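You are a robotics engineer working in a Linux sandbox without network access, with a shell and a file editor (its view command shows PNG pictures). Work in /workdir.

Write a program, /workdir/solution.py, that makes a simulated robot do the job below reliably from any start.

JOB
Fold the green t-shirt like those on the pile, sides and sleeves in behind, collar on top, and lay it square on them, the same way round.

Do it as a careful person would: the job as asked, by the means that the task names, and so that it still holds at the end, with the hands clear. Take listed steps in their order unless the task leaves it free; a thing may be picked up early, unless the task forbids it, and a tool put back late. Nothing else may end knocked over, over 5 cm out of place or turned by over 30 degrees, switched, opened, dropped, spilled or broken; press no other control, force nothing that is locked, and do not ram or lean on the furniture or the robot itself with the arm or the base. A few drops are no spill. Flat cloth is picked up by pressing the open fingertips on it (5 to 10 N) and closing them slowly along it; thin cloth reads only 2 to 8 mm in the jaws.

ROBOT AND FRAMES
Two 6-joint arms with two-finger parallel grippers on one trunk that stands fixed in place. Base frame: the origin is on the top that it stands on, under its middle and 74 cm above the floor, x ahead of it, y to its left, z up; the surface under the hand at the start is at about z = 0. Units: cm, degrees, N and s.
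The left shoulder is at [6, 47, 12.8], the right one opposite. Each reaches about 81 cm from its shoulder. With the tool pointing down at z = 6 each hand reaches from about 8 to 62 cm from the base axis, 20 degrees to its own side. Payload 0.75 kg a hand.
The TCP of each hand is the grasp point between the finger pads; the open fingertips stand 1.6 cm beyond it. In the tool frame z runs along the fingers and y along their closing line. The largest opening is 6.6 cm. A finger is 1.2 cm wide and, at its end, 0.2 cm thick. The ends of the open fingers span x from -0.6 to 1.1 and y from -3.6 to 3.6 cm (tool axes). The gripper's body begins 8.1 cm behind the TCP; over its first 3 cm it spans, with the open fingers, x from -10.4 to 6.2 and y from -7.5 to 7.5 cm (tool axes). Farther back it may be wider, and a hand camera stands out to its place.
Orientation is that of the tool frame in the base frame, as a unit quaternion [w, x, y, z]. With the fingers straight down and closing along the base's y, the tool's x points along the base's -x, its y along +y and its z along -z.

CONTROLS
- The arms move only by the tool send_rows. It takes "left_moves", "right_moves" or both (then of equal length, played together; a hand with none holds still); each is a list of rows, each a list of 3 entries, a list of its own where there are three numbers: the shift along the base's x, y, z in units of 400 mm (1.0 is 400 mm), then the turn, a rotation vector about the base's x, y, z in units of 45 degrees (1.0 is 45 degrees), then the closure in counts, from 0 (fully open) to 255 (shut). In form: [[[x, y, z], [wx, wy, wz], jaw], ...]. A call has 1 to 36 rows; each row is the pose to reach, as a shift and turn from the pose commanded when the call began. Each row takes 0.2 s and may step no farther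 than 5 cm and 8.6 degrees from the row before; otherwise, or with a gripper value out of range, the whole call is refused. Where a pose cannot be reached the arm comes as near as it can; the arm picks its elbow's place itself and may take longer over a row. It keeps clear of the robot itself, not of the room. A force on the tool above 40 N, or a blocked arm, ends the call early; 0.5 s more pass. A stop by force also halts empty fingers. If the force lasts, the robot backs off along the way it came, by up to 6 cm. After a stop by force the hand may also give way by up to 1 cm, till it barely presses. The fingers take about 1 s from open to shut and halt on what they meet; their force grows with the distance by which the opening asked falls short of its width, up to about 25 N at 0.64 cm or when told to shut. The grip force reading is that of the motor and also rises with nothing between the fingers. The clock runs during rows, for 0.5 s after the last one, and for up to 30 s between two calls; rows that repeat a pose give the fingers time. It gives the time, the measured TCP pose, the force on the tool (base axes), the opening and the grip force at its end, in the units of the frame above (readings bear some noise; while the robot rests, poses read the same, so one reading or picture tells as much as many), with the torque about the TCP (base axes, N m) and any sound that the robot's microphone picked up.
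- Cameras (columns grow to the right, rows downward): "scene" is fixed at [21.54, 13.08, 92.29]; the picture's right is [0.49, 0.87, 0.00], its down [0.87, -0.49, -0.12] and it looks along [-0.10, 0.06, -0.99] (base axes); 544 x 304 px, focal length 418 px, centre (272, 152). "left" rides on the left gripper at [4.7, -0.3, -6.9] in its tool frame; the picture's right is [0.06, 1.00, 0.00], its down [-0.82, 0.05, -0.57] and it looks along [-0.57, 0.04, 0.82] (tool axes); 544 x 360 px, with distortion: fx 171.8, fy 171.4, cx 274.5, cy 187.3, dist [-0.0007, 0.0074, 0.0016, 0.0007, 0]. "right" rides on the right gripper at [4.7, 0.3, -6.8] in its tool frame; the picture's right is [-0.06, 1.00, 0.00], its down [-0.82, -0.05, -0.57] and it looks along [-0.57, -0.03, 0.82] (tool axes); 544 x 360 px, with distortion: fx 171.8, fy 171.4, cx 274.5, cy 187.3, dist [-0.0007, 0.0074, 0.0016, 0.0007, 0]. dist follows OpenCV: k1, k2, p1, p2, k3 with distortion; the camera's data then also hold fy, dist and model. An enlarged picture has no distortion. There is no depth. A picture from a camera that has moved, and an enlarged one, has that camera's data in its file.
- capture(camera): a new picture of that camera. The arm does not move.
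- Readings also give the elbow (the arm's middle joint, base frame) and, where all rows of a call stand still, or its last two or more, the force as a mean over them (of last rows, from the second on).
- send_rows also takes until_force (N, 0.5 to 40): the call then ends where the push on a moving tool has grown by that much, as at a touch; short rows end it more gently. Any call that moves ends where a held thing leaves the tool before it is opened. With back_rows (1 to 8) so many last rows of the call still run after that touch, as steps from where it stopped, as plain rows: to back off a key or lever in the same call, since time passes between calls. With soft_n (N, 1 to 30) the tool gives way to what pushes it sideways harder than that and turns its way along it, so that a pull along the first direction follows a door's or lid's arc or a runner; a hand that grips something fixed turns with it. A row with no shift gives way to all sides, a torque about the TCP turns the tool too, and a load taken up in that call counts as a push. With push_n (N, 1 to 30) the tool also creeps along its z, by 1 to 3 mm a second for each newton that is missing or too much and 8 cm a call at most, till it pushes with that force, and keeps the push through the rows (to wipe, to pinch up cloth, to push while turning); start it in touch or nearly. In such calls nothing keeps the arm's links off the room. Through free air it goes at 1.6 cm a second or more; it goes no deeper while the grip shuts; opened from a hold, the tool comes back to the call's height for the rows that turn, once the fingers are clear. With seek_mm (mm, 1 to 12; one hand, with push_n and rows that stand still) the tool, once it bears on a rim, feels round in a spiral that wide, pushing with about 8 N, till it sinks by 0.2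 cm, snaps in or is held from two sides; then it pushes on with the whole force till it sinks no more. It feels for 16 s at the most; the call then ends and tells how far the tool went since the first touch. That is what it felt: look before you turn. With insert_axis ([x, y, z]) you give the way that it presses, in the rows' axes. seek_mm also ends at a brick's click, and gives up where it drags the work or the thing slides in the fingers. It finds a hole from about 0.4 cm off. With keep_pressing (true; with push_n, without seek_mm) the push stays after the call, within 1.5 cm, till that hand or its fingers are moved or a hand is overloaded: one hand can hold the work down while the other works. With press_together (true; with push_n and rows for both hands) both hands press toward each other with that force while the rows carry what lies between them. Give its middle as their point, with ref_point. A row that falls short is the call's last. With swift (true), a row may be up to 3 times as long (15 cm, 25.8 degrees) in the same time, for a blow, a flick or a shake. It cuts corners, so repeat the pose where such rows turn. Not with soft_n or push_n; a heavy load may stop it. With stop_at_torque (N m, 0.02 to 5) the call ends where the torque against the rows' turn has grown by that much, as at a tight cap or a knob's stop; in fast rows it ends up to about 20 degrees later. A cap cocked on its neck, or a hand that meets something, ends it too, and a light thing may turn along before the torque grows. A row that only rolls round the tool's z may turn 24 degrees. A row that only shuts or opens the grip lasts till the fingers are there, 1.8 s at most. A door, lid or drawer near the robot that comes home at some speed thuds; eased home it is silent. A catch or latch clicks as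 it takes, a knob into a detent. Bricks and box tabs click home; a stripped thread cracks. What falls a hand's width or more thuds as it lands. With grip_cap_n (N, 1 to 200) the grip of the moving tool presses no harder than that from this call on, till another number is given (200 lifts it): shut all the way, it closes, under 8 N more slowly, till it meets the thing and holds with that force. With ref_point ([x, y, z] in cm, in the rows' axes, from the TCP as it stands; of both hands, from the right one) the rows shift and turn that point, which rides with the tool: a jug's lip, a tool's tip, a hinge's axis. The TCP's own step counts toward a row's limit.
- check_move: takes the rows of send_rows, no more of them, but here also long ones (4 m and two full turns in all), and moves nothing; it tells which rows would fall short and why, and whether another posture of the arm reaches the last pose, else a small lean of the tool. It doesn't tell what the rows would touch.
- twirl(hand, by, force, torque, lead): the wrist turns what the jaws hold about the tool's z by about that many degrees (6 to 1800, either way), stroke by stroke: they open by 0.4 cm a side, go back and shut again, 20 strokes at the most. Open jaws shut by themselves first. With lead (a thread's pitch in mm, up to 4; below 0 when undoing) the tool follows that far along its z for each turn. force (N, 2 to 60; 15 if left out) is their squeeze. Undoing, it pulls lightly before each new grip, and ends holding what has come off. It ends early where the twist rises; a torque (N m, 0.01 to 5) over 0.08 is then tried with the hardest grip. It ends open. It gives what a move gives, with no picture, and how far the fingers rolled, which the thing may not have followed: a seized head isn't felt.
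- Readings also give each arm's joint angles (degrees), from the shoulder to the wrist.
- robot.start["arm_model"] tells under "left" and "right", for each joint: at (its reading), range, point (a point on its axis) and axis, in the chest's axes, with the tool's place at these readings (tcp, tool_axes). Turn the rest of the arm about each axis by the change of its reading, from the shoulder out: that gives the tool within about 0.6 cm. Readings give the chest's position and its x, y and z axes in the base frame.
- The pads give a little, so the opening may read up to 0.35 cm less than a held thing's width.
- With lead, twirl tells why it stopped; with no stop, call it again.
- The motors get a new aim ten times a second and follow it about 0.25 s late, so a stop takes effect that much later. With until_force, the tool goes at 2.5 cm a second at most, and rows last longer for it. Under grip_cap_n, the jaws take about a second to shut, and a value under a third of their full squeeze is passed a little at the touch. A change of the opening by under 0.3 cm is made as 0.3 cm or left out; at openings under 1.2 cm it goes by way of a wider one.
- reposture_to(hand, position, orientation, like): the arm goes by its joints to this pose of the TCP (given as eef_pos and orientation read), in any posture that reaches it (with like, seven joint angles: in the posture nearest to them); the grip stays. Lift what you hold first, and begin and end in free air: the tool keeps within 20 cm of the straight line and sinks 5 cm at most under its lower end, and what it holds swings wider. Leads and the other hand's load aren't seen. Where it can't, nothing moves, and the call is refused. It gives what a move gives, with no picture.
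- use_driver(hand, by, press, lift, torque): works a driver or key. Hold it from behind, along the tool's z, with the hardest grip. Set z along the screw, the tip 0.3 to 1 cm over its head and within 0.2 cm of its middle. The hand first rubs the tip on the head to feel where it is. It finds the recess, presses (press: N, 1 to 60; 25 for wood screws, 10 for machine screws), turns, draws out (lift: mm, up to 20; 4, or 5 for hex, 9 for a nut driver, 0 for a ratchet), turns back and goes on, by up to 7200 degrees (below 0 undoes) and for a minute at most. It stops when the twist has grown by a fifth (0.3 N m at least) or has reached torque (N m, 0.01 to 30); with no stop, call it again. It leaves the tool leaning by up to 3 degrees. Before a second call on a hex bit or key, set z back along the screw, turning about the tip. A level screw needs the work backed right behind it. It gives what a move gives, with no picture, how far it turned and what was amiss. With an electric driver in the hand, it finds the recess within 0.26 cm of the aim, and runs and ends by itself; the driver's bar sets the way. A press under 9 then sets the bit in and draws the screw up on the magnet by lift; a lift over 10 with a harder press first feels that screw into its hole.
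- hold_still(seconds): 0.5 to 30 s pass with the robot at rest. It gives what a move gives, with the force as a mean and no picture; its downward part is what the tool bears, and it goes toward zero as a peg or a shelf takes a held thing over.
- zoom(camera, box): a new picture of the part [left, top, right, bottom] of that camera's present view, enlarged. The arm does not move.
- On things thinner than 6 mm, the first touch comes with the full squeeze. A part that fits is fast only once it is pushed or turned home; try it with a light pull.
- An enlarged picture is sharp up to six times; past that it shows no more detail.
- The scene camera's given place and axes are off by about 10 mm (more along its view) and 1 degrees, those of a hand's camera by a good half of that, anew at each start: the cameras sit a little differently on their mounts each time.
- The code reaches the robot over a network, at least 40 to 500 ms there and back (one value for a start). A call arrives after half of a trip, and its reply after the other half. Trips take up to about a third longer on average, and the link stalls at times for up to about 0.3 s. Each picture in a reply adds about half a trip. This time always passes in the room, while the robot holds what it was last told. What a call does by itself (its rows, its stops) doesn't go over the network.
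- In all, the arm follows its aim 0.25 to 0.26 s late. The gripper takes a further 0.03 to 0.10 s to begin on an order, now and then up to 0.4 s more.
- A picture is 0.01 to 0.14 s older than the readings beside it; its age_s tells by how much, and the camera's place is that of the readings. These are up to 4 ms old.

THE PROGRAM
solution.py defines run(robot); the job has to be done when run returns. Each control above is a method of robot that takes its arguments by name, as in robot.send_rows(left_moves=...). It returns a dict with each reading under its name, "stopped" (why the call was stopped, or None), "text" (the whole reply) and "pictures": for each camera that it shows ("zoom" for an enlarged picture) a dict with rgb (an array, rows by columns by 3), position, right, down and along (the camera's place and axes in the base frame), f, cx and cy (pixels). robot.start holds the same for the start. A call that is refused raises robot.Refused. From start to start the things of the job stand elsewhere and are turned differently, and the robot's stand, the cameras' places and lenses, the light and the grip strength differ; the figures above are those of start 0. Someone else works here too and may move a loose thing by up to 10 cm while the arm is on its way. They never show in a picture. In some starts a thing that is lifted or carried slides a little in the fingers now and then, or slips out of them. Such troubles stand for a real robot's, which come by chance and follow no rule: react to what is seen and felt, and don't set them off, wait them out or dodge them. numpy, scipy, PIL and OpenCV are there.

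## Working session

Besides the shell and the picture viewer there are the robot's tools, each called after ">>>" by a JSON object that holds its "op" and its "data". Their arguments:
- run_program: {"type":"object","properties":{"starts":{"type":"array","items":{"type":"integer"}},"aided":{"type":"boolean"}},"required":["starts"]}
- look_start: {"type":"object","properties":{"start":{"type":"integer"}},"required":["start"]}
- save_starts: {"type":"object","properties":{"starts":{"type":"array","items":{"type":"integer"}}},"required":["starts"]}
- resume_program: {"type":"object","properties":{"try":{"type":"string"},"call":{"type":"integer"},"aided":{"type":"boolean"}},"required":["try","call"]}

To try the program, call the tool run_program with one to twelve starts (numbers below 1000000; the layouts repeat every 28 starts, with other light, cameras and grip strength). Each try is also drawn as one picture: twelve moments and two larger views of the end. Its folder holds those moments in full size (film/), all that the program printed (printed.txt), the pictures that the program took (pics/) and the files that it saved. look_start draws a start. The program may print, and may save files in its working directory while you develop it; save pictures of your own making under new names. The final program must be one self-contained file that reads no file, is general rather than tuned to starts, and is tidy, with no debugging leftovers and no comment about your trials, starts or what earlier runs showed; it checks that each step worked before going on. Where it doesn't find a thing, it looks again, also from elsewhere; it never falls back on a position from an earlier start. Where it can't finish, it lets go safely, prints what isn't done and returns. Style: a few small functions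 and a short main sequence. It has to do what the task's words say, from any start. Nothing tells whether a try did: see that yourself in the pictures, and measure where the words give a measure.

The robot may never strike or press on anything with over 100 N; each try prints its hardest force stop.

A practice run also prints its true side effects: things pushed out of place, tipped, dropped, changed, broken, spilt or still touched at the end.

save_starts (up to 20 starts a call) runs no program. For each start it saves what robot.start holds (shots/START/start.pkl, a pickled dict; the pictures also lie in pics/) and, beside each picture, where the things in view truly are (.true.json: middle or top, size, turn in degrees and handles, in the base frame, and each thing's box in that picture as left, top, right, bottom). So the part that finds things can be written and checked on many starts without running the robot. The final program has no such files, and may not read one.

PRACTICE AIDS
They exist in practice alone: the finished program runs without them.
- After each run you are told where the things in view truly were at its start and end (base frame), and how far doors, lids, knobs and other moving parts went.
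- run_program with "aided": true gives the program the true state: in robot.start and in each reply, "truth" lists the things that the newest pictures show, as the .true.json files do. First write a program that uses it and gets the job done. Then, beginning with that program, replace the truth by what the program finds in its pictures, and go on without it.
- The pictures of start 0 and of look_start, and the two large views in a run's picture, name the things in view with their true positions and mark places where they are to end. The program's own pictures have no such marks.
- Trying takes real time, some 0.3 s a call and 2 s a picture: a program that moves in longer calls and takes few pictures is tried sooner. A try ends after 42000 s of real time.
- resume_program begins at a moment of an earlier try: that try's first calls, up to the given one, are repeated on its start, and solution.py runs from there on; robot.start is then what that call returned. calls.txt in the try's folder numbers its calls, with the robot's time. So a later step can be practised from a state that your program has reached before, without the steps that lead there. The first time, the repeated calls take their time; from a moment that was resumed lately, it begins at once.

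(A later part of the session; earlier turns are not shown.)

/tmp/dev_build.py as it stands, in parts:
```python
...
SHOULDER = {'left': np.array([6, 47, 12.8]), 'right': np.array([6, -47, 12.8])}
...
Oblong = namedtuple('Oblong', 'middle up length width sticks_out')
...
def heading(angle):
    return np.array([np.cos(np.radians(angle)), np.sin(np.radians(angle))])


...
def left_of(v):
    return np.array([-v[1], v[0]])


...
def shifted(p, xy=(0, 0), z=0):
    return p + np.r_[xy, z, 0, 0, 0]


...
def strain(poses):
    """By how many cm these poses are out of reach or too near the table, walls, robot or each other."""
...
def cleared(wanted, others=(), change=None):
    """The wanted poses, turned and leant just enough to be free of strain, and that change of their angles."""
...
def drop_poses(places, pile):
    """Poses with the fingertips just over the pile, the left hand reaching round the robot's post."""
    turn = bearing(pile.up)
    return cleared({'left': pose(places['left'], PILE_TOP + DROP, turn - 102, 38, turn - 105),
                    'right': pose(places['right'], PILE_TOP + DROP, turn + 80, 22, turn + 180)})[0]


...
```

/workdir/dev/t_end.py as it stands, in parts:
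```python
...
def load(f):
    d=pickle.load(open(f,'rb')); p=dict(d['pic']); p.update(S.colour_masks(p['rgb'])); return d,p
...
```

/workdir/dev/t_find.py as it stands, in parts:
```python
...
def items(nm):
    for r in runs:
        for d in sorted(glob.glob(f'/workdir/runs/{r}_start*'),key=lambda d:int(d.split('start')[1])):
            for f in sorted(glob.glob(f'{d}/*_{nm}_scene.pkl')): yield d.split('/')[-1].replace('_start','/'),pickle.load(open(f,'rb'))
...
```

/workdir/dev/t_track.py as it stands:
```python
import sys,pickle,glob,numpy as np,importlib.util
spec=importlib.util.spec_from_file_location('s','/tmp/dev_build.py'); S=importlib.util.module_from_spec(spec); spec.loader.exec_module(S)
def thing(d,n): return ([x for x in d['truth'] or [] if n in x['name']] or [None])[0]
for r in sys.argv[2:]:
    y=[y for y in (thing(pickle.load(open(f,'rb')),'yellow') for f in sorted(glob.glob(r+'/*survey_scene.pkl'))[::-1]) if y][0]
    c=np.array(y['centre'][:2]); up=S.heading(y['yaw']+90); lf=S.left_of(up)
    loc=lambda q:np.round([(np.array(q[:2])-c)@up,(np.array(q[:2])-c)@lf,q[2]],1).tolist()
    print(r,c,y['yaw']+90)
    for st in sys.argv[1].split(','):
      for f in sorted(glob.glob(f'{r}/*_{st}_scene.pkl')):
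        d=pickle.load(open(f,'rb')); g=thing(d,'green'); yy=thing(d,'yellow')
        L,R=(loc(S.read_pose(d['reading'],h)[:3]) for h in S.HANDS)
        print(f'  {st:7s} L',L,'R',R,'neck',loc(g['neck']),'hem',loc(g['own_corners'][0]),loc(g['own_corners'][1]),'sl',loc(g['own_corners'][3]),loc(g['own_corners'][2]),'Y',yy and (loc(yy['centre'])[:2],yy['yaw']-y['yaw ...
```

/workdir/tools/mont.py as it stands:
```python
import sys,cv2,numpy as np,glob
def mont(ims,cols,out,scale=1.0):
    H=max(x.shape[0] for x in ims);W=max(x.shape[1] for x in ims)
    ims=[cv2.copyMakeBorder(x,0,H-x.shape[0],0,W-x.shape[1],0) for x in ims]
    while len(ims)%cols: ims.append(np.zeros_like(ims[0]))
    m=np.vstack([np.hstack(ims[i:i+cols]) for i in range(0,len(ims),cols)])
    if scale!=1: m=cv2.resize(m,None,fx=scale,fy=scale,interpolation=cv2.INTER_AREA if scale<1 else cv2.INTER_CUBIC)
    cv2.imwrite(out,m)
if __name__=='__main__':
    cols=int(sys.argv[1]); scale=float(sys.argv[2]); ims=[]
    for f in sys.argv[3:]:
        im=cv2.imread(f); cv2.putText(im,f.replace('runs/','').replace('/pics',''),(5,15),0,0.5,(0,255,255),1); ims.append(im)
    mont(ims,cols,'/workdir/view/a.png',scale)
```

View /workdir/view/e020.png

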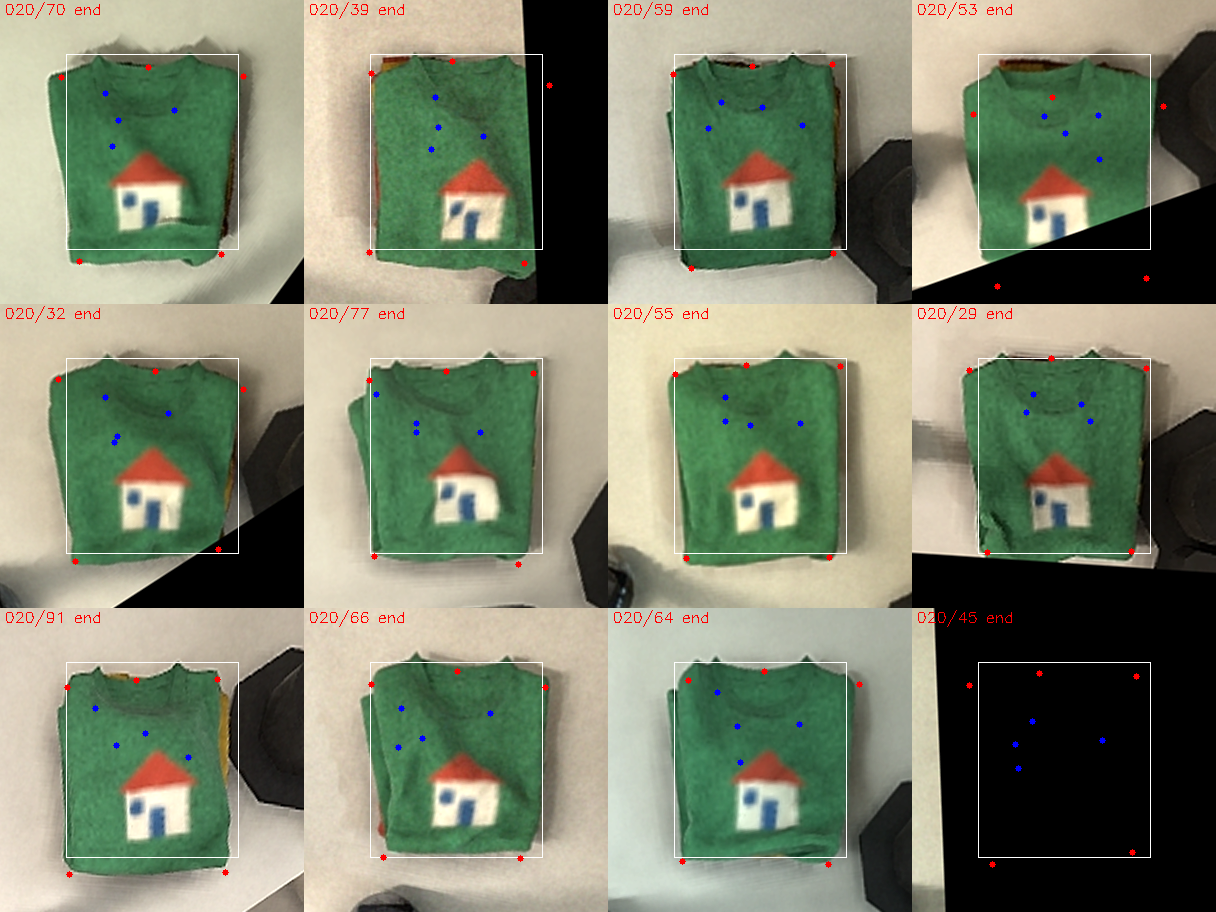

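```bash
cd /workdir; python3 - <<'E'
import pickle,glob
for s in (70,39,59,53,32,77,55,29,91,66,64,45):
    f=sorted(glob.glob(f'runs/020_start{s}/*_end_scene.pkl'))[-1]
    d=pickle.load(open(f,'rb'))
    for x in d['truth']:
        if 'green' in x['name']:
            if s==70: print(x)
            print(s,x.get('size'),x.get('yaw'),[ (y['yaw'],y['size']) for y in d['truth'] if 'yellow' in y['name']])
        elif s==70: print(x)
E
python3 dev/t_width.py $(cat /tmp/R020) 2>&1 | tail -14
```

```text
{'name': 'green t-shirt', 'centre': [20.5, -13.9, 5.5], 'corners': [[15.6, -1.3, 6.7], [6.4, -16.5, 6.0], [23.3, -31.2, 4.1], [35.9, -12.3, 5.9]], 'top_z': 8.0, 'own_corners': [[31.2, -15.8, 4.6], [25.3, -12.8, 5.0], [27.5, -15.3, 5.5], [24.6, -21.7, 4.3]], 'lies_open': 0.29, 'neck': [30.9, -22.1, 4.3]}
70 None None [(-124.0, [21.5, 24.4, 2.1])]
{'name': 'folded yellow t-shirt', 'centre': [21.9, -16.5, 3.1], 'size': [21.5, 24.4, 2.1], 'yaw': -124.0, 'tilt': 0, 'foot_top_z': [2.1, 4.1]}
{'name': 'folded red t-shirt', 'centre': [22.4, -16.7, 1.0], 'size': [21.5, 24.4, 2.1], 'yaw': -122.0, 'tilt': 0, 'foot_top_z': [-0.2, 2.2]}
39 None None [(-74.0, [21.5, 24.4, 2.1])]
59 None None [(-90.0, [21.5, 24.4, 2.1])]
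53 None None []
32 None None [(-104.0, [21.5, 24.4, 2.1])]
77 None None [(-103.0, [21.5, 24.4, 2.1])]
55 None None [(-70.0, [21.5, 24.4, 2.1])]
29 None None [(-76.0, [21.5, 24.4, 2.1])]
91 None None [(-125.0, [21.5, 24.4, 2.1])]
66 None None [(-91.0, [21.5, 24.4, 2.1])]
64 None None [(-96.0, [21.5, 24.4, 2.1])]
45 None None [(-95.0, [21.5, 24.4, 2.1])]
020_start70  len 47.3 widths [np.float64(20.2), np.float64(20.1), np.float64(19.8), np.float64(20.1), np.float64(20.1)] neck pts [ 5.1 -6.1] neck off -0.1 A,B side 10.2 10.0 house -0.4 -16.9 turn -1 out 0.7
020_start39  len 48.8 widths [np.float64(20.7), np.float64(20.9), np.float64(21.2), np.float64(19.9), np.float64(19.0)] neck pts [ 5.2 -6.1] neck off 0.3 A,B side 10.0 10.6 house -0.4 -17.6 turn 0 out 0.6
020_start59  len 47.5 widths [np.float64(19.7), np.float64(19.2), np.float64(18.9), np.float64(18.1), np.float64(17.6)] neck pts [ 5.6 -5.8] neck off 0.2 A,B side 9.7 10.0 house -0.2 -16.8 turn -1 out 0.7
020_start53  len 47.5 widths [np.float64(19.3), np.float64(19.8), np.float64(20.0), np.float64(19.9), np.float64(20.0)] neck pts [ 5.4 -5.4] neck off 0.4 A,B side 9.2 10.1 house 0.4 -17.0 turn 1 out 0.8
020_start32  len 47.8 widths [np.float64(20.4), np.float64(20.2), np.float64(19.9), np.float64(19.2), np.float64(19.4)] neck pts [ 4.7 -6.1] neck off -0.4 A,B side 10.6 9.8 house -0.3 -17.0 turn -3 out 1.3
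020_start77  len 46.8 widths [np.float64(19.1), np.float64(19.2), np.float64(19.4), np.float64(19.6), np.float64(20.1)] neck pts [ 5.1 -5.6] neck off 0.3 A,B side 9.2 9.9 house -1.0 -16.3 turn -1 out 1.3
020_start55  len 47.2 widths [np.float64(19.7), np.float64(19.8), np.float64(19.5), np.float64(19.8), np.float64(20.4)] neck pts [ 5.5 -5.8] neck off -0.1 A,B side 9.9 9.8 house -0.2 -17.1 turn -2 out 1.5
020_start29  len 48.0 widths [np.float64(21.9), np.float64(21.1), np.float64(20.6), np.float64(19.5), np.float64(19.3)] neck pts [ 5.5 -5.7] neck off 0.4 A,B side 10.5 11.4 house -0.2 -17.4 turn 1 out 1.2
020_start91  len 46.8 widths [np.float64(19.2), np.float64(19.2), np.float64(19.7), np.float64(19.1), np.float64(18.4)] neck pts [ 5. -6.] neck off 0.1 A,B side 9.5 9.7 house -0.8 -17.0 turn -2 out 0.6
020_start66  len 48.0 widths [np.float64(19.2), np.float64(19.0), np.float64(19.2), np.float64(18.4), np.float64(18.0)] neck pts [ 5.5 -5.4] neck off 0.6 A,B side 9.1 10.2 house 0.3 -17.1 turn -1 out 0.6
020_start64  len 47.4 widths [np.float64(19.3), np.float64(19.5), np.float64(19.9), np.float64(19.9), np.float64(19.5)] neck pts [ 5.3 -5.9] neck off 0.2 A,B side 9.4 9.9 house -0.3 -17.1 turn -2 out 1.1
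020_start45  len 46.9 widths [np.float64(19.2), np.float64(19.4), np.float64(19.9), np.float64(18.4), np.float64(17.9)] neck pts [ 5.7 -4.8] neck off 0.6 A,B side 9.0 10.2 house 0.8 -16.7 turn 1 out 0.4
```

View /workdir/runs/020_start77/film.png

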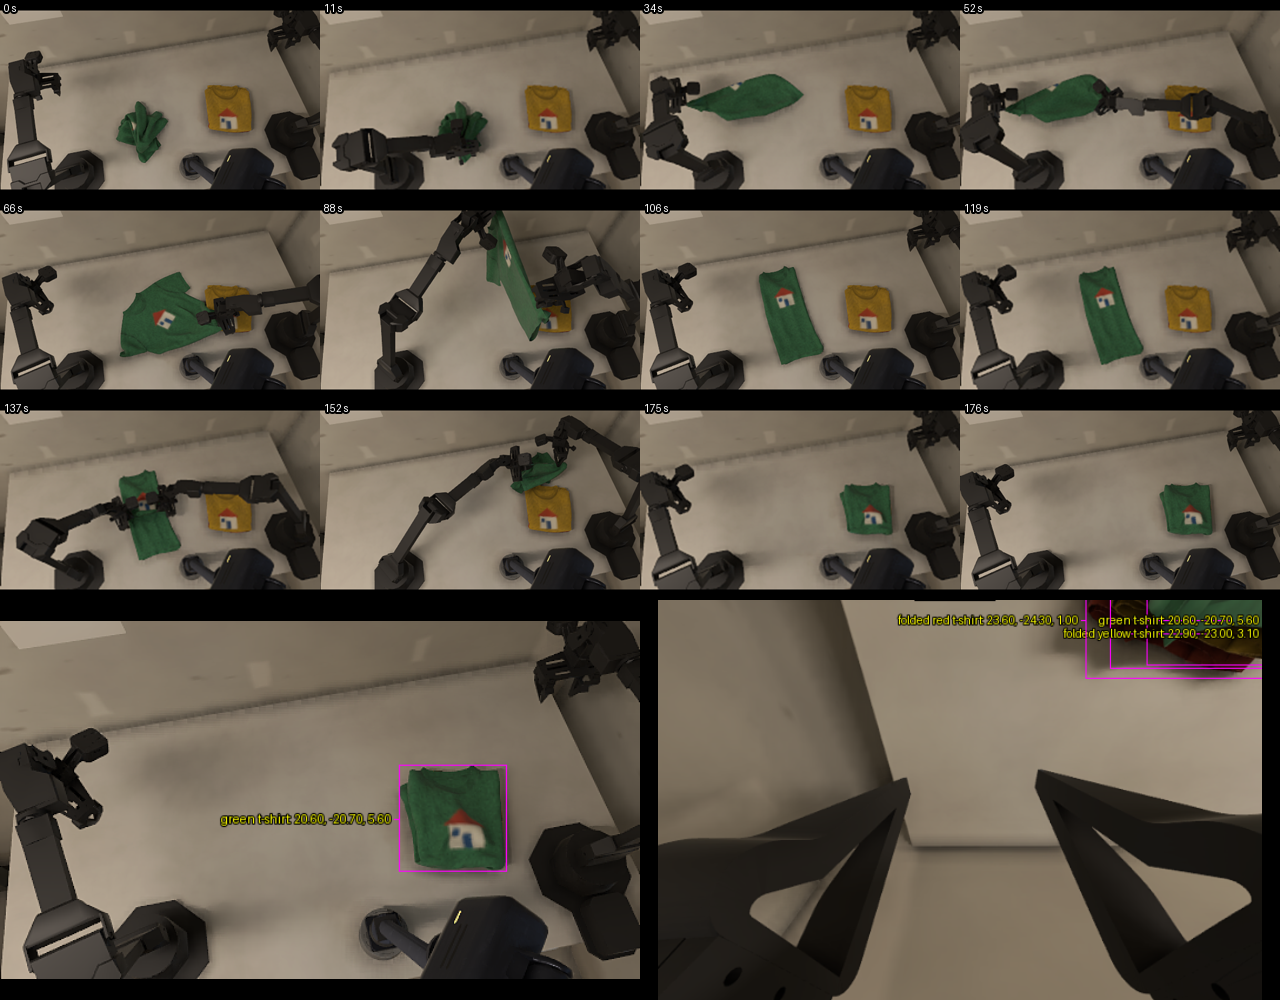

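```bash
cd /workdir; K=4.2 python3 dev/t_seq.py view/s020a.png lifted,flipped,front,edge,ride,placed runs/020_start{77,66,64,55} | tail -3; python3 dev/t_track.py flipped,front,edge,ride,end $(cat /tmp/R020) | cut -c1-170 | head -80
```

```text
runs/020_start70 [ 21.9 -16.5] -34.0
  flipped L [-13.9, 34.8, 14.3] R [-7.9, 26.2, 13.5] neck [2.4, 38.5, 0.2] hem [-11.7, 32.6, 0.2] [-8.2, 27.4, 0.2] sl [-2.4, 29.1, 0.7] [-8.1, 37.9, 0.8] Y ([-0.3, 0.5],
  front   L [15.7, 8.6, 13.6] R [17.3, -1.7, 13.6] neck [28.9, 6.2, 0.2] hem [9.9, 12.3, 2.2] [12.7, 10.1, 2.5] sl [19.4, -0.8, 0.1] [18.4, 8.3, 0.5] Y ([0.1, -0.1], 0.0)
  edge    L [5.5, 7.2, 16.1] R [6.5, -3.4, 15.6] neck [20.2, -1.6, 0.2] hem [11.7, 9.2, 1.6] [11.1, 6.6, 4.5] sl [13.5, -3.3, 0.1] [14.5, 3.4, 2.2] Y ([0.1, -0.1], 0.0)
  ride    L [-4.5, 6.9, 15.5] R [-3.2, -3.5, 15.6] neck [13.2, -1.6, 2.4] hem [11.0, 4.4, 4.6] [2.8, 4.9, 4.8] sl [8.0, -4.1, 4.3] [7.4, 3.0, 5.1] Y ([0.1, -0.1], 0.0)
  end     L [-31.9, 61.1, 23.4] R [32.0, -15.2, 18.7] neck [10.6, 0.4, 4.3] hem [7.3, 5.8, 4.6] [0.7, 5.0, 5.0] sl [5.1, -2.8, 4.3] [4.0, 4.1, 5.5] Y ([0.0, 0.0], 0.0)
runs/020_start39 [ 24.3 -25.6] 16.0
  flipped L [18.2, 44.5, 14.2] R [16.1, 33.7, 12.8] neck [32.0, 36.6, 0.2] hem [14.7, 39.1, 0.2] [13.4, 35.2, 0.1] sl [19.3, 33.9, 0.1] [22.8, 40.7, 0.7] Y ([0.0, 0.0], 0
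  front   L [16.3, 6.1, 13.8] R [16.6, -4.4, 13.7] neck [30.3, 2.2, 0.2] hem [12.9, 6.3, 1.4] [14.4, 5.2, 2.9] sl [18.6, -3.3, 0.1] [20.1, 3.5, 0.6] Y ([0.0, 0.0], 0.0)
  edge    L [5.8, 6.2, 16.2] R [6.1, -4.4, 15.6] neck [20.9, -0.4, 0.2] hem [12.5, 4.7, 3.3] [11.9, 4.0, 5.6] sl [12.5, -3.5, 2.8] [15.0, 1.8, 4.6] Y ([0.0, 0.0], 0.0)
  ride    L [-4.0, 6.8, 15.8] R [-3.4, -4.0, 15.7] neck [13.5, 0.1, 2.0] hem [8.6, 3.9, 4.3] [2.7, 3.1, 5.7] sl [4.4, -4.0, 4.2] [6.3, 1.6, 6.2] Y ([0.0, 0.0], 0.0)
  end     L [26.7, 73.3, 23.5] R [9.1, -24.9, 18.6] neck [11.4, 0.5, 4.3] hem [6.9, 2.5, 4.7] [0.4, 3.1, 5.4] sl [1.9, -3.5, 4.2] [3.1, 2.1, 6.5] Y ([0.0, 0.0], 0.0)
runs/020_start59 [ 13.9 -25.1] 0.0
  flipped L [15.6, 45.9, 14.5] R [16.7, 34.6, 14.3] neck [31.7, 43.2, 0.2] hem [17.5, 39.7, 0.2] [18.0, 36.0, 0.2] sl [23.8, 35.1, 0.2] [22.7, 47.5, 1.6] Y ([0.0, 0.0], 0
  front   L [16.1, 7.2, 13.4] R [16.2, -4.2, 13.5] neck [29.2, 5.3, 0.2] hem [13.7, 4.4, 0.2] [14.7, 0.9, 0.1] sl [22.2, -3.1, 0.1] [19.1, 8.1, 0.9] Y ([0.0, 0.0], 0.0)
  edge    L [5.2, 7.0, 16.0] R [5.3, -4.5, 15.4] neck [21.5, 0.8, 0.2] hem [13.6, 4.8, 0.1] [14.7, 0.0, 0.4] sl [15.2, -4.9, 3.7] [14.5, 6.5, 3.6] Y ([0.0, 0.0], 0.0)
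  ride    L [-4.3, 6.7, 15.9] R [-4.3, -4.9, 15.6] neck [13.1, -0.1, 2.2] hem [9.4, 3.8, 4.7] [8.7, -1.1, 5.0] sl [6.4, -5.9, 5.6] [6.4, 5.7, 5.9] Y ([0.0, 0.0], 0.0)
  end     L [15.6, 77.8, 23.1] R [26.2, -21.8, 18.4] neck [10.7, 1.0, 4.3] hem [6.2, 4.8, 4.8] [5.6, -0.3, 5.1] sl [3.3, -5.3, 5.7] [2.9, 6.4, 5.8] Y ([0.0, 0.0], 0.0)
runs/020_start53 [  1.6 -23.4] -5.0
  flipped L [23.4, 46.7, 14.2] R [26.8, 34.4, 13.5] neck [39.1, 45.9, 0.2] hem [22.7, 40.5, 0.2] [24.8, 35.2, 0.2] sl [30.6, 37.6, 0.3] [32.9, 43.7, 0.2] Y ([0.0, 0.0], 0
  front   L [16.3, 5.7, 13.7] R [18.1, -6.8, 13.5] neck [31.7, 2.6, 0.2] hem [13.5, 1.6, 0.2] [14.8, -4.9, 0.2] sl [22.0, -4.3, 0.2] [25.2, 1.1, 0.2] Y ([0.0, 0.0], 0.0)
  edge    L [5.8, 5.6, 16.4] R [7.8, -6.9, 15.6] neck [21.7, 0.6, 0.2] hem [13.4, 1.3, 0.2] [13.0, -5.1, 0.2] sl [14.4, -4.7, 3.4] [16.4, -0.6, 0.7] Y ([0.0, 0.0], 0.0)
  ride    L [-3.5, 6.1, 15.7] R [-2.1, -6.9, 15.1] neck [13.9, 1.5, 2.4] hem [12.7, 2.4, 4.6] [12.7, -4.1, 4.7] sl [7.5, -4.1, 5.4] [10.6, 0.0, 4.8] Y ([0.0, 0.0], 0.0)
  end     L [21.2, 77.9, 23.5] R [40.1, -19.9, 18.4] neck [10.6, 2.7, 4.3] hem [8.2, 3.6, 5.2] [8.4, -3.1, 5.0] sl [2.9, -3.3, 5.2] [6.1, 1.0, 4.8] Y None
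runs/020_start32 [ 14.2 -25.5] -14.0
  flipped L [3.3, 47.9, 14.2] R [8.0, 37.0, 14.0] neck [20.5, 45.3, 0.2] hem [3.7, 40.9, 0.2] [7.2, 34.7, 0.1] sl [14.2, 39.9, 0.1] [9.2, 46.9, 1.1] Y ([0.0, 0.0], 0.0)
  front   L [17.3, 7.8, 13.6] R [18.2, -4.0, 13.4] neck [31.6, 0.8, 0.2] hem [13.1, 6.4, 0.9] [15.1, 6.0, 2.7] sl [23.6, -2.9, 0.1] [20.7, 4.4, 0.9] Y ([0.0, 0.0], 0.0)
  edge    L [6.7, 7.7, 15.6] R [7.5, -4.3, 15.6] neck [21.0, -2.4, 0.2] hem [13.5, 5.0, 1.6] [13.2, 5.0, 4.7] sl [14.0, -2.6, 0.2] [15.5, 3.4, 4.7] Y ([0.0, 0.0], 0.0)
  ride    L [-3.1, 7.6, 16.1] R [-2.2, -4.2, 15.7] neck [13.0, -1.9, 1.7] hem [11.3, 4.6, 4.5] [4.5, 4.0, 5.4] sl [9.4, -3.3, 4.3] [6.7, 3.0, 6.9] Y ([0.0, 0.0], 0.0)
  end     L [-3.5, 79.2, 23.6] R [30.3, -14.6, 18.5] neck [10.6, -0.4, 4.3] hem [7.3, 5.8, 4.7] [1.7, 4.7, 4.8] sl [5.3, -2.1, 4.3] [2.4, 4.3, 6.8] Y ([0.0, 0.0], 0.0)
runs/020_start77 [ 22.9 -23. ] -13.0
  flipped L [-5.9, 43.2, 12.3] R [-2.5, 32.9, 12.3] neck [12.4, 42.9, 0.2] hem [-5.7, 38.2, 0.2] [-3.5, 33.5, 0.1] sl [3.9, 35.0, 0.2] [2.6, 44.4, 1.6] Y ([0.0, 0.0], 0.0
  front   L [16.2, 7.5, 12.4] R [16.5, -3.3, 12.1] neck [28.9, 6.4, 0.2] hem [8.7, 12.7, 0.2] [10.6, 9.6, 1.0] sl [14.5, -1.4, 0.1] [19.0, 7.2, 1.4] Y ([0.0, 0.0], 0.0)
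  edge    L [5.7, 7.6, 16.0] R [6.0, -3.5, 15.6] neck [20.2, 1.2, 0.2] hem [11.0, 11.3, 0.2] [10.7, 7.9, 4.3] sl [13.1, -2.9, 2.2] [14.2, 5.0, 2.9] Y ([0.0, 0.0], 0.0)
  ride    L [-4.6, 7.5, 15.7] R [-3.7, -3.6, 15.6] neck [13.1, 1.2, 2.7] hem [10.5, 9.9, 4.3] [4.2, 4.8, 4.3] sl [5.4, -3.1, 4.4] [6.8, 4.9, 5.5] Y ([0.0, 0.0], 0.0)
  end     L [-10.3, 74.7, 23.5] R [22.0, -19.5, 18.5] neck [10.5, 1.2, 4.3] hem [7.7, 10.0, 4.7] [3.0, 4.9, 5.1] sl [3.0, -3.0, 4.4] [4.1, 4.9, 5.8] Y ([0.0, 0.0], 0.0)
runs/020_start55 [ 22.2 -13.9] 20.0
  flipped L [15.9, 30.6, 12.4] R [13.4, 20.0, 12.1] neck [31.1, 21.4, 0.3] hem [12.5, 27.1, 0.2] [12.7, 19.0, 0.2] sl [20.8, 16.9, 0.1] [22.9, 27.8, 0.9] Y ([0.0, 0.0], 0
  front   L [17.5, 7.5, 12.0] R [18.5, -3.1, 12.1] neck [32.9, 4.4, 0.4] hem [14.0, 10.2, 1.2] [15.1, 7.1, 0.1] sl [24.3, -3.3, 0.1] [22.9, 7.1, 0.6] Y ([0.0, 0.0], 0.0)
  edge    L [7.1, 7.0, 15.8] R [7.5, -3.6, 15.0] neck [22.0, 1.6, 0.4] hem [14.6, 7.0, 1.1] [14.1, 3.6, 2.1] sl [13.4, -3.3, 0.5] [16.2, 5.1, 5.0] Y ([0.0, 0.0], 0.0)
  ride    L [-2.9, 6.8, 15.4] R [-2.2, -4.2, 15.6] neck [13.2, 1.6, 1.4] hem [10.6, 4.6, 4.3] [6.3, 1.4, 5.1] sl [6.9, -5.3, 4.3] [8.3, 4.0, 7.2] Y ([0.0, 0.0], 0.0)
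  end     L [29.6, 59.5, 23.2] R [5.3, -37.2, 18.5] neck [11.4, 1.7, 4.5] hem [7.3, 4.4, 4.9] [3.8, 1.2, 5.3] sl [4.0, -5.1, 4.2] [4.3, 4.3, 7.2] Y ([0.0, 0.0], 0.0)
runs/020_start29 [  5.5 -25.2] 14.0
  flipped L [31.6, 39.4, 12.4] R [30.0, 28.0, 12.5] neck [47.1, 30.1, 0.2] hem [30.2, 33.7, 0.2] [30.5, 28.9, 0.2] sl [36.5, 26.7, 0.1] [39.8, 35.0, 0.5] Y ([0.6, -0.0], 
  front   L [19.3, 8.2, 12.2] R [18.7, -3.1, 11.8] neck [33.3, 4.7, 0.2] hem [15.6, 3.1, 0.2] [17.2, -1.2, 0.2] sl [24.8, -2.2, 0.1] [24.8, 6.6, 0.5] Y ([0.6, -0.0], -1.0
  edge    L [8.1, 8.3, 15.5] R [7.7, -3.3, 15.5] neck [22.0, 1.8, 0.2] hem [15.4, 3.4, 0.2] [15.2, -2.0, 1.0] sl [15.0, -3.5, 3.1] [15.5, 4.8, 2.7] Y ([0.6, -0.0], -1.0)
  ride    L [-0.9, 8.2, 15.9] R [-1.9, -3.2, 15.7] neck [13.5, 1.7, 1.5] hem [10.1, 3.6, 5.2] [8.8, -1.8, 5.1] sl [7.1, -3.2, 5.4] [8.1, 4.8, 5.6] Y ([0.3, 0.0], 0.0)
  end     L [42.2, 69.2, 23.4] R [28.4, -29.3, 18.4] neck [12.2, 1.6, 4.2] hem [7.7, 3.9, 5.2] [6.5, -2.1, 5.1] sl [4.3, -3.3, 5.3] [5.4, 4.7, 5.5] Y ([0.0, 0.0], 0.0)
runs/020_start91 [ 13.8 -25.5] -35.0
  flipped L [-16.2, 45.1, 12.4] R [-7.3, 35.5, 12.5] neck [0.8, 52.2, 0.2] hem [-12.9, 40.0, 0.2] [-10.3, 38.1, 0.2] sl [-4.0, 41.1, 0.5] [-8.6, 48.4, 0.5] Y ([-0.3, 1.1]
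  front   L [12.8, 9.8, 11.7] R [15.9, -2.8, 11.9] neck [30.2, 9.5, 0.2] hem [9.7, 10.3, 0.8] [15.9, 8.5, 1.4] sl [20.7, 0.8, 0.1] [20.1, 10.0, 0.5] Y ([0.0, 0.0], 0.0)
  edge    L [5.0, 7.1, 15.8] R [5.8, -6.1, 15.6] neck [21.4, 2.2, 0.2] hem [11.9, 9.9, 0.9] [14.9, 2.8, 3.1] sl [13.7, -3.5, 5.3] [14.5, 5.3, 4.6] Y ([0.0, 0.0], 0.0)
  ride    L [-4.4, 6.8, 15.7] R [-3.7, -6.5, 15.2] neck [13.8, 1.5, 1.6] hem [11.1, 6.5, 4.6] [7.4, 0.9, 5.4] sl [4.7, -4.5, 6.4] [6.3, 4.2, 6.2] Y ([0.0, 0.0], 0.0)
  end     L [-31.5, 72.9, 23.6] R [33.8, -2.4, 18.4] neck [9.9, 1.9, 4.3] hem [6.4, 7.1, 4.6] [3.3, 0.9, 6.0] sl [0.3, -4.6, 6.6] [1.8, 4.4, 6.2] Y ([0.0, 0.0], 0.0)
runs/020_start66 [22.  -9.7] -1.0
  flipped L [3.4, 32.5, 12.3] R [6.2, 20.9, 12.3] neck [21.3, 28.8, 0.2] hem [3.4, 26.0, 0.2] [2.1, 23.7, 0.1] sl [13.5, 21.9, 0.1] [10.8, 33.1, 1.4] Y ([0.0, 0.0], 0.0)
  front   L [16.5, 6.4, 12.1] R [17.8, -5.6, 12.1] neck [31.7, 2.3, 0.2] hem [13.1, 10.7, 2.2] [13.1, 11.3, 2.4] sl [23.3, -5.0, 0.1] [20.9, 5.8, 1.1] Y ([0.0, 0.0], 0.0)
  edge    L [6.1, 6.1, 16.4] R [6.8, -5.8, 15.7] neck [20.3, -1.3, 0.2] hem [12.9, 8.4, 4.1] [12.8, 8.8, 4.8] sl [13.3, -4.5, 0.2] [14.4, 3.9, 5.5] Y ([0.0, 0.0], 0.0)
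  ride    L [-3.8, 6.3, 15.9] R [-2.6, -5.7, 15.6] neck [13.4, -0.9, 2.1] hem [8.5, 7.2, 4.3] [4.9, 7.1, 5.8] sl [8.9, -4.9, 4.3] [6.3, 3.9, 7.1] Y ([0.0, 0.0], 0.0)
  end     L [6.9, 61.7, 22.8] R [18.5, -36.7, 18.5] neck [11.0, -0.2, 4.3] hem [6.5, 6.8, 4.3] [1.6, 7.2, 5.7] sl [5.8, -4.3, 4.3] [2.6, 4.2, 7.3] Y ([0.0, 0.0], 0.0)
runs/020_start64 [ 20.  -24.1] -6.0
  flipped L [-0.8, 45.3, 11.0] R [2.2, 32.9, 10.4] neck [17.7, 43.2, 0.2] hem [-2.1, 40.6, 0.2] [-0.9, 35.2, 0.2] sl [8.2, 34.9, 0.7] [6.8, 46.7, 0.8] Y ([0.5, 0.1], 3.0)
  front   L [16.7, 7.0, 10.5] R [18.5, -5.5, 10.6] neck [32.3, 6.1, 0.2] hem [9.4, 11.9, 0.7] [13.0, 10.4, 4.0] sl [22.7, -3.3, 0.1] [21.0, 8.0, 0.5] Y ([0.5, 0.1], 2.0)
  edge    L [6.6, 6.0, 16.2] R [7.9, -6.6, 15.6] neck [20.8, 0.9, 0.2] hem [12.0, 9.8, 0.2] [7.6, 6.2, 5.8] sl [13.8, -3.8, 1.2] [14.0, 4.3, 2.8] Y ([0.5, 0.1], 2.0)
  ride    L [-3.4, 5.8, 15.6] R [-1.7, -7.0, 15.6] neck [13.8, 0.1, 2.0] hem [11.8, 6.1, 4.5] [2.4, 3.0, 5.4] sl [7.8, -4.5, 4.3] [7.6, 3.4, 4.9] Y ([0.5, 0.1], 2.0)
  end     L [1.8, 76.9, 23.5] R [22.5, -20.7, 18.7] neck [11.0, -0.6, 4.3] hem [8.5, 5.3, 4.6] [-0.3, 2.5, 5.3] sl [4.4, -5.0, 4.2] [4.2, 2.9, 5.0] Y ([0.0, 0.0], 0.0)
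runs/020_start45 [ 18.6 -25.6] -5.0
  flipped L [1.6, 47.2, 11.1] R [3.7, 35.1, 10.9] neck [20.7, 47.4, 0.2] hem [1.5, 40.2, 0.2] [1.5, 38.3, 0.2] sl [12.3, 37.2, 0.1] [11.9, 47.6, 0.5] Y ([-0.0, 0.1], 0.0)
  front   L [15.4, 5.5, 11.0] R [15.8, -6.4, 10.5] neck [32.3, 6.4, 0.2] hem [14.0, 7.3, 3.6] [12.9, 6.0, 4.6] sl [24.4, -3.8, 0.1] [23.6, 6.3, 0.6] Y ([0.0, 0.0], 0.0)
  edge    L [5.1, 5.6, 15.4] R [5.7, -6.5, 15.6] neck [22.6, 0.8, 0.2] hem [11.9, 5.4, 5.5] [10.1, 5.1, 6.3] sl [13.0, -5.2, 1.2] [16.9, 2.8, 3.4] Y ([0.0, 0.0], 0.0)
  ride    L [-4.4, 6.1, 15.9] R [-4.1, -6.0, 15.5] neck [13.5, 2.5, 0.6] hem [5.6, 5.8, 4.9] [2.5, 5.3, 5.7] sl [7.1, -5.7, 4.3] [9.5, 3.2, 5.9] Y ([0.0, 0.0], 0.0)
  end     L [4.6, 78.3, 23.5] R [23.3, -19.4, 18.4] neck [10.8, 3.1, 4.3] hem [1.9, 6.1, 5.0] [-1.1, 5.7, 5.1] sl [2.4, -4.8, 4.2] [4.8, 3.9, 6.7] Y ([0.0, 0.0], 0.0)
```

View /workdir/view/s020a.png

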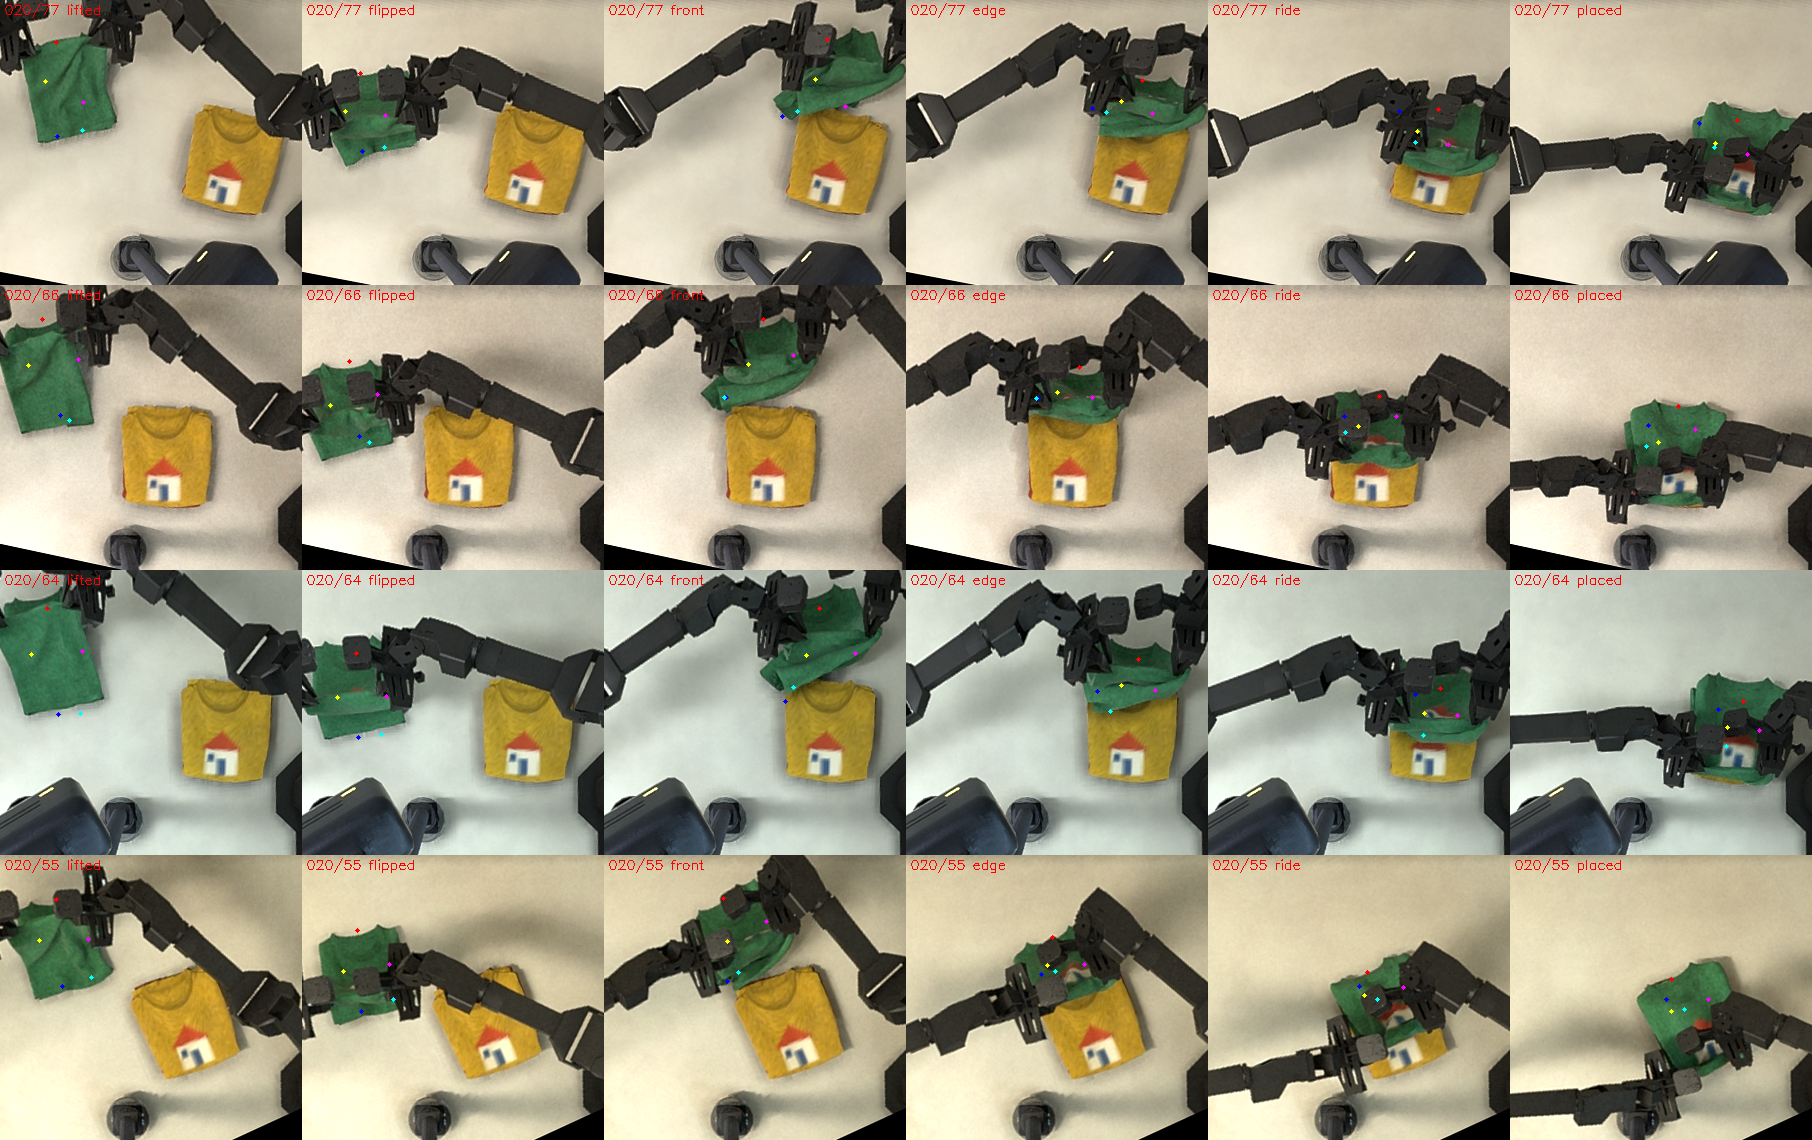

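```bash
cd /workdir; cat dev/lib.py | head -30; cat > /tmp/ov.py <<'E'
import sys,pickle,glob,json; sys.path.insert(0,'/workdir/dev')
import numpy as np, importlib.util
spec=importlib.util.spec_from_file_location('s','/tmp/dev_build.py'); S=importlib.util.module_from_spec(spec); spec.loader.exec_module(S)
def arr(p): return {k:(np.array(v,float) if k in('position','right','down','along') else v) for k,v in p.items()}
for i in range(28):
    T=[x for j in glob.glob(f'/workdir/shots/{i}/**/*.true.json',recursive=True) for x in (lambda t:t if isinstance(t,list) else t.get('things',[]))(json.load(open(j))) if 'yellow' in x['name']]
    if not T:
        T=[x for f in glob.glob(f'/workdir/runs/0*_start{i}/*_pile*_scene.pkl')+glob.glob(f'/workdir/runs/0*_start{i}/*_scene.pkl')[:6] for x in pickle.load(open(f,'rb'))['truth'] or [] if 'yellow' in x['name']]
    if not T: print(i,'?'); continue
    y=T[0]; pile=S.Oblong(np.array(y['centre'][:2]),S.heading(y['yaw']+90),23.6,20.8,0)
    lf=S.left_of(pile.up)
    drops=S.drop_poses({'left':pile.middle-3*pile.up+5.7*lf,'right':pile.middle-3*pile.up-5.7*lf},pile)
    out=[]
    for room in (6,4,2):
        best=None
        for ov in range(-4,13):
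            goal={h:S.shifted(p,(3+11.8+room)*pile.up-ov*lf,13.5-p[2]) for h,p in drops.items()}
            c,ch=S.cleared(goal)
            if S.strain(c).max()<0.3: best=(ov,round(np.linalg.norm(goal['left'][:2]-S.SHOULDER['left'][:2])),round(np.hypot(*c['left'][4:])))
            else: break
        out.append(best)
    print(i,y['centre'][:2],y['yaw']+90,'front x',round((pile.middle+16*pile.up)[0]),out)
E
python3 /tmp/ov.py
```

```text
import numpy as np, cv2, time, pickle, os
from scipy.spatial.transform import Rotation as R, Slerp
HANDS=('left','right')
SHOULDER={'left':np.array([6,47,12.8]),'right':np.array([6,-47,12.8])}
DOWN=R.from_matrix(np.diag([-1.,1,-1]))
UP=np.array([0,0,1.])
def quat(q): return R.from_quat([q[1],q[2],q[3],q[0]])
def unit(v): v=np.asarray(v,float); return v/np.linalg.norm(v)
def heading(a): return np.array([np.cos(np.radians(a)),np.sin(np.radians(a)),0.])
def bearing(v): return np.degrees(np.arctan2(v[1],v[0]))
def wrap(a,p=360): return (a+p/2)%p-p/2
def ori(yaw=0,lean=0,towards=0):
    """fingers down, turned by yaw, then leaning so that they point 'lean' degrees towards the bearing"""
    return R.from_rotvec(np.cross(heading(towards),UP)*np.radians(lean))*R.from_euler('z',yaw,degrees=True)*DOWN
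def joints(h,p,q):
    M=q.as_matrix(); z=M[:,2]
    w=np.asarray(p)-19.97*z-SHOULDER[h]; d=np.linalg.norm(w); rho=np.hypot(w[0],w[1])
    if d>60.5 or d<8: return None
    a,b=30.59,30.0
    elev=np.arctan2(w[2],rho)+np.arccos((a*a+d*d-b*b)/(2*a*d))
    out=np.array([w[0]/rho,w[1]/rho,0]); E=a*(np.cos(elev)*out+np.sin(elev)*UP); f=(w-E)/b
    side=np.cross(UP,out); ax=np.cross(f,z); n=np.linalg.norm(ax); ax=ax/n if n>1e-6 else side
    roll=np.degrees(np.arctan2(np.cross(side,ax)@f,side@ax))
    pitch=np.degrees(np.arccos(np.clip(f@z,-1,1)))
    twist=np.degrees(np.arctan2(np.cross(ax,M[:,1])@z,ax@M[:,1]))
    return dict(waist=bearing(w),sh=90-np.degrees(elev)-11.3,elbow=np.degrees(np.arccos(np.clip(E@f/a,-1,1)))+11.3,roll=roll,pitch=pitch,twist=twist,d=d,E=E+SHOULDER[h])
def reachable(h,p,q):
    j=joints(h,p,q)
    return j is not None and j['d']<59.3 and j['sh']<67 and j['pitch']<122 and abs(j['twist'])<170 and j['elbow']<172
def easy(h,p,yaw,lean0=0):
0 [13.8, -23.4] -16.0 front x 29 [(7, 80, 84), (8, 80, 82), (10, 81, 89)]
1 [6.1, -25.1] 13.0 front x 22 [(12, 77, 65), (12, 77, 64), (12, 77, 64)]
2 [13.8, -23.0] 10.0 front x 30 [(12, 78, 67), (12, 77, 65), (12, 77, 64)]
3 [13.9, -25.1] 0.0 front x 30 [(10, 81, 87), (10, 80, 80), (11, 80, 84)]
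4 [14.2, -25.5] -14.0 front x 30 [(5, 80, 84), (6, 80, 82), (7, 80, 81)]
5 [17.0, -21.8] 29.0 front x 31 [(12, 72, 45), (12, 72, 46), (12, 72, 46)]
6 [16.4, -23.8] -16.0 front x 32 [(6, 81, 88), (7, 80, 85), (8, 80, 82)]
7 [14.2, -24.4] -25.0 front x 29 [(3, 81, 86), (5, 81, 87), (6, 80, 83)]
8 [20.5, -24.1] -3.0 front x 36 [(7, 80, 81), (8, 80, 82), (9, 80, 82)]
9 [11.1, -21.7] -19.0 front x 26 [(9, 80, 84), (10, 80, 82), (12, 81, 88)]
10 [22.6, -9.2] 1.0 front x 39 [(12, 71, 50), (12, 70, 47), (12, 69, 45)]
11 [24.3, -25.6] 16.0 front x 40 [(10, 81, 87), (10, 80, 82), (10, 80, 79)]
12 [20.1, -22.4] 17.0 front x 35 [(12, 78, 66), (12, 77, 64), (12, 77, 63)]
13 [11.4, -22.2] 10.0 front x 27 [(12, 76, 60), (12, 76, 59), (12, 76, 58)]
14 [21.9, -15.9] -29.0 front x 36 [(9, 80, 83), (12, 81, 86), (12, 79, 76)]
15 [19.0, -22.7] -4.0 front x 35 [(9, 80, 83), (10, 80, 83), (11, 80, 84)]
16 [13.0, -20.8] -10.0 front x 29 [(12, 81, 87), (12, 80, 78), (12, 79, 73)]
17 [18.6, -25.5] -5.0 front x 35 [(6, 80, 83), (7, 80, 83), (8, 80, 84)]
18 [10.4, -21.6] 6.0 front x 26 [(12, 76, 62), (12, 76, 60), (12, 76, 59)]
19 [13.0, -20.8] -9.0 front x 29 [(12, 80, 84), (12, 79, 77), (12, 79, 72)]
20 [16.5, -22.0] -9.0 front x 32 [(10, 81, 89), (11, 81, 88), (12, 81, 89)]
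21 [22.9, -23.0] -13.0 front x 38 [(4, 80, 83), (6, 81, 86), (7, 80, 83)]
22 [4.8, -24.3] 0.0 front x 21 [(12, 79, 75), (12, 79, 73), (12, 79, 71)]
23 [21.0, -22.3] 28.0 front x 35 [(12, 75, 53), (12, 75, 53), (12, 75, 54)]
24 [17.1, -24.4] 17.0 front x 32 [(12, 78, 68), (12, 78, 67), (12, 78, 67)]
25 [1.6, -23.4] -5.0 front x 18 [(12, 79, 77), (12, 79, 75), (12, 78, 72)]
26 [17.2, -23.2] -16.0 front x 33 [(6, 81, 86), (7, 80, 82), (9, 81, 88)]
27 [22.2, -13.9] 20.0 front x 37 [(12, 70, 43), (12, 70, 42), (12, 70, 40)]
```

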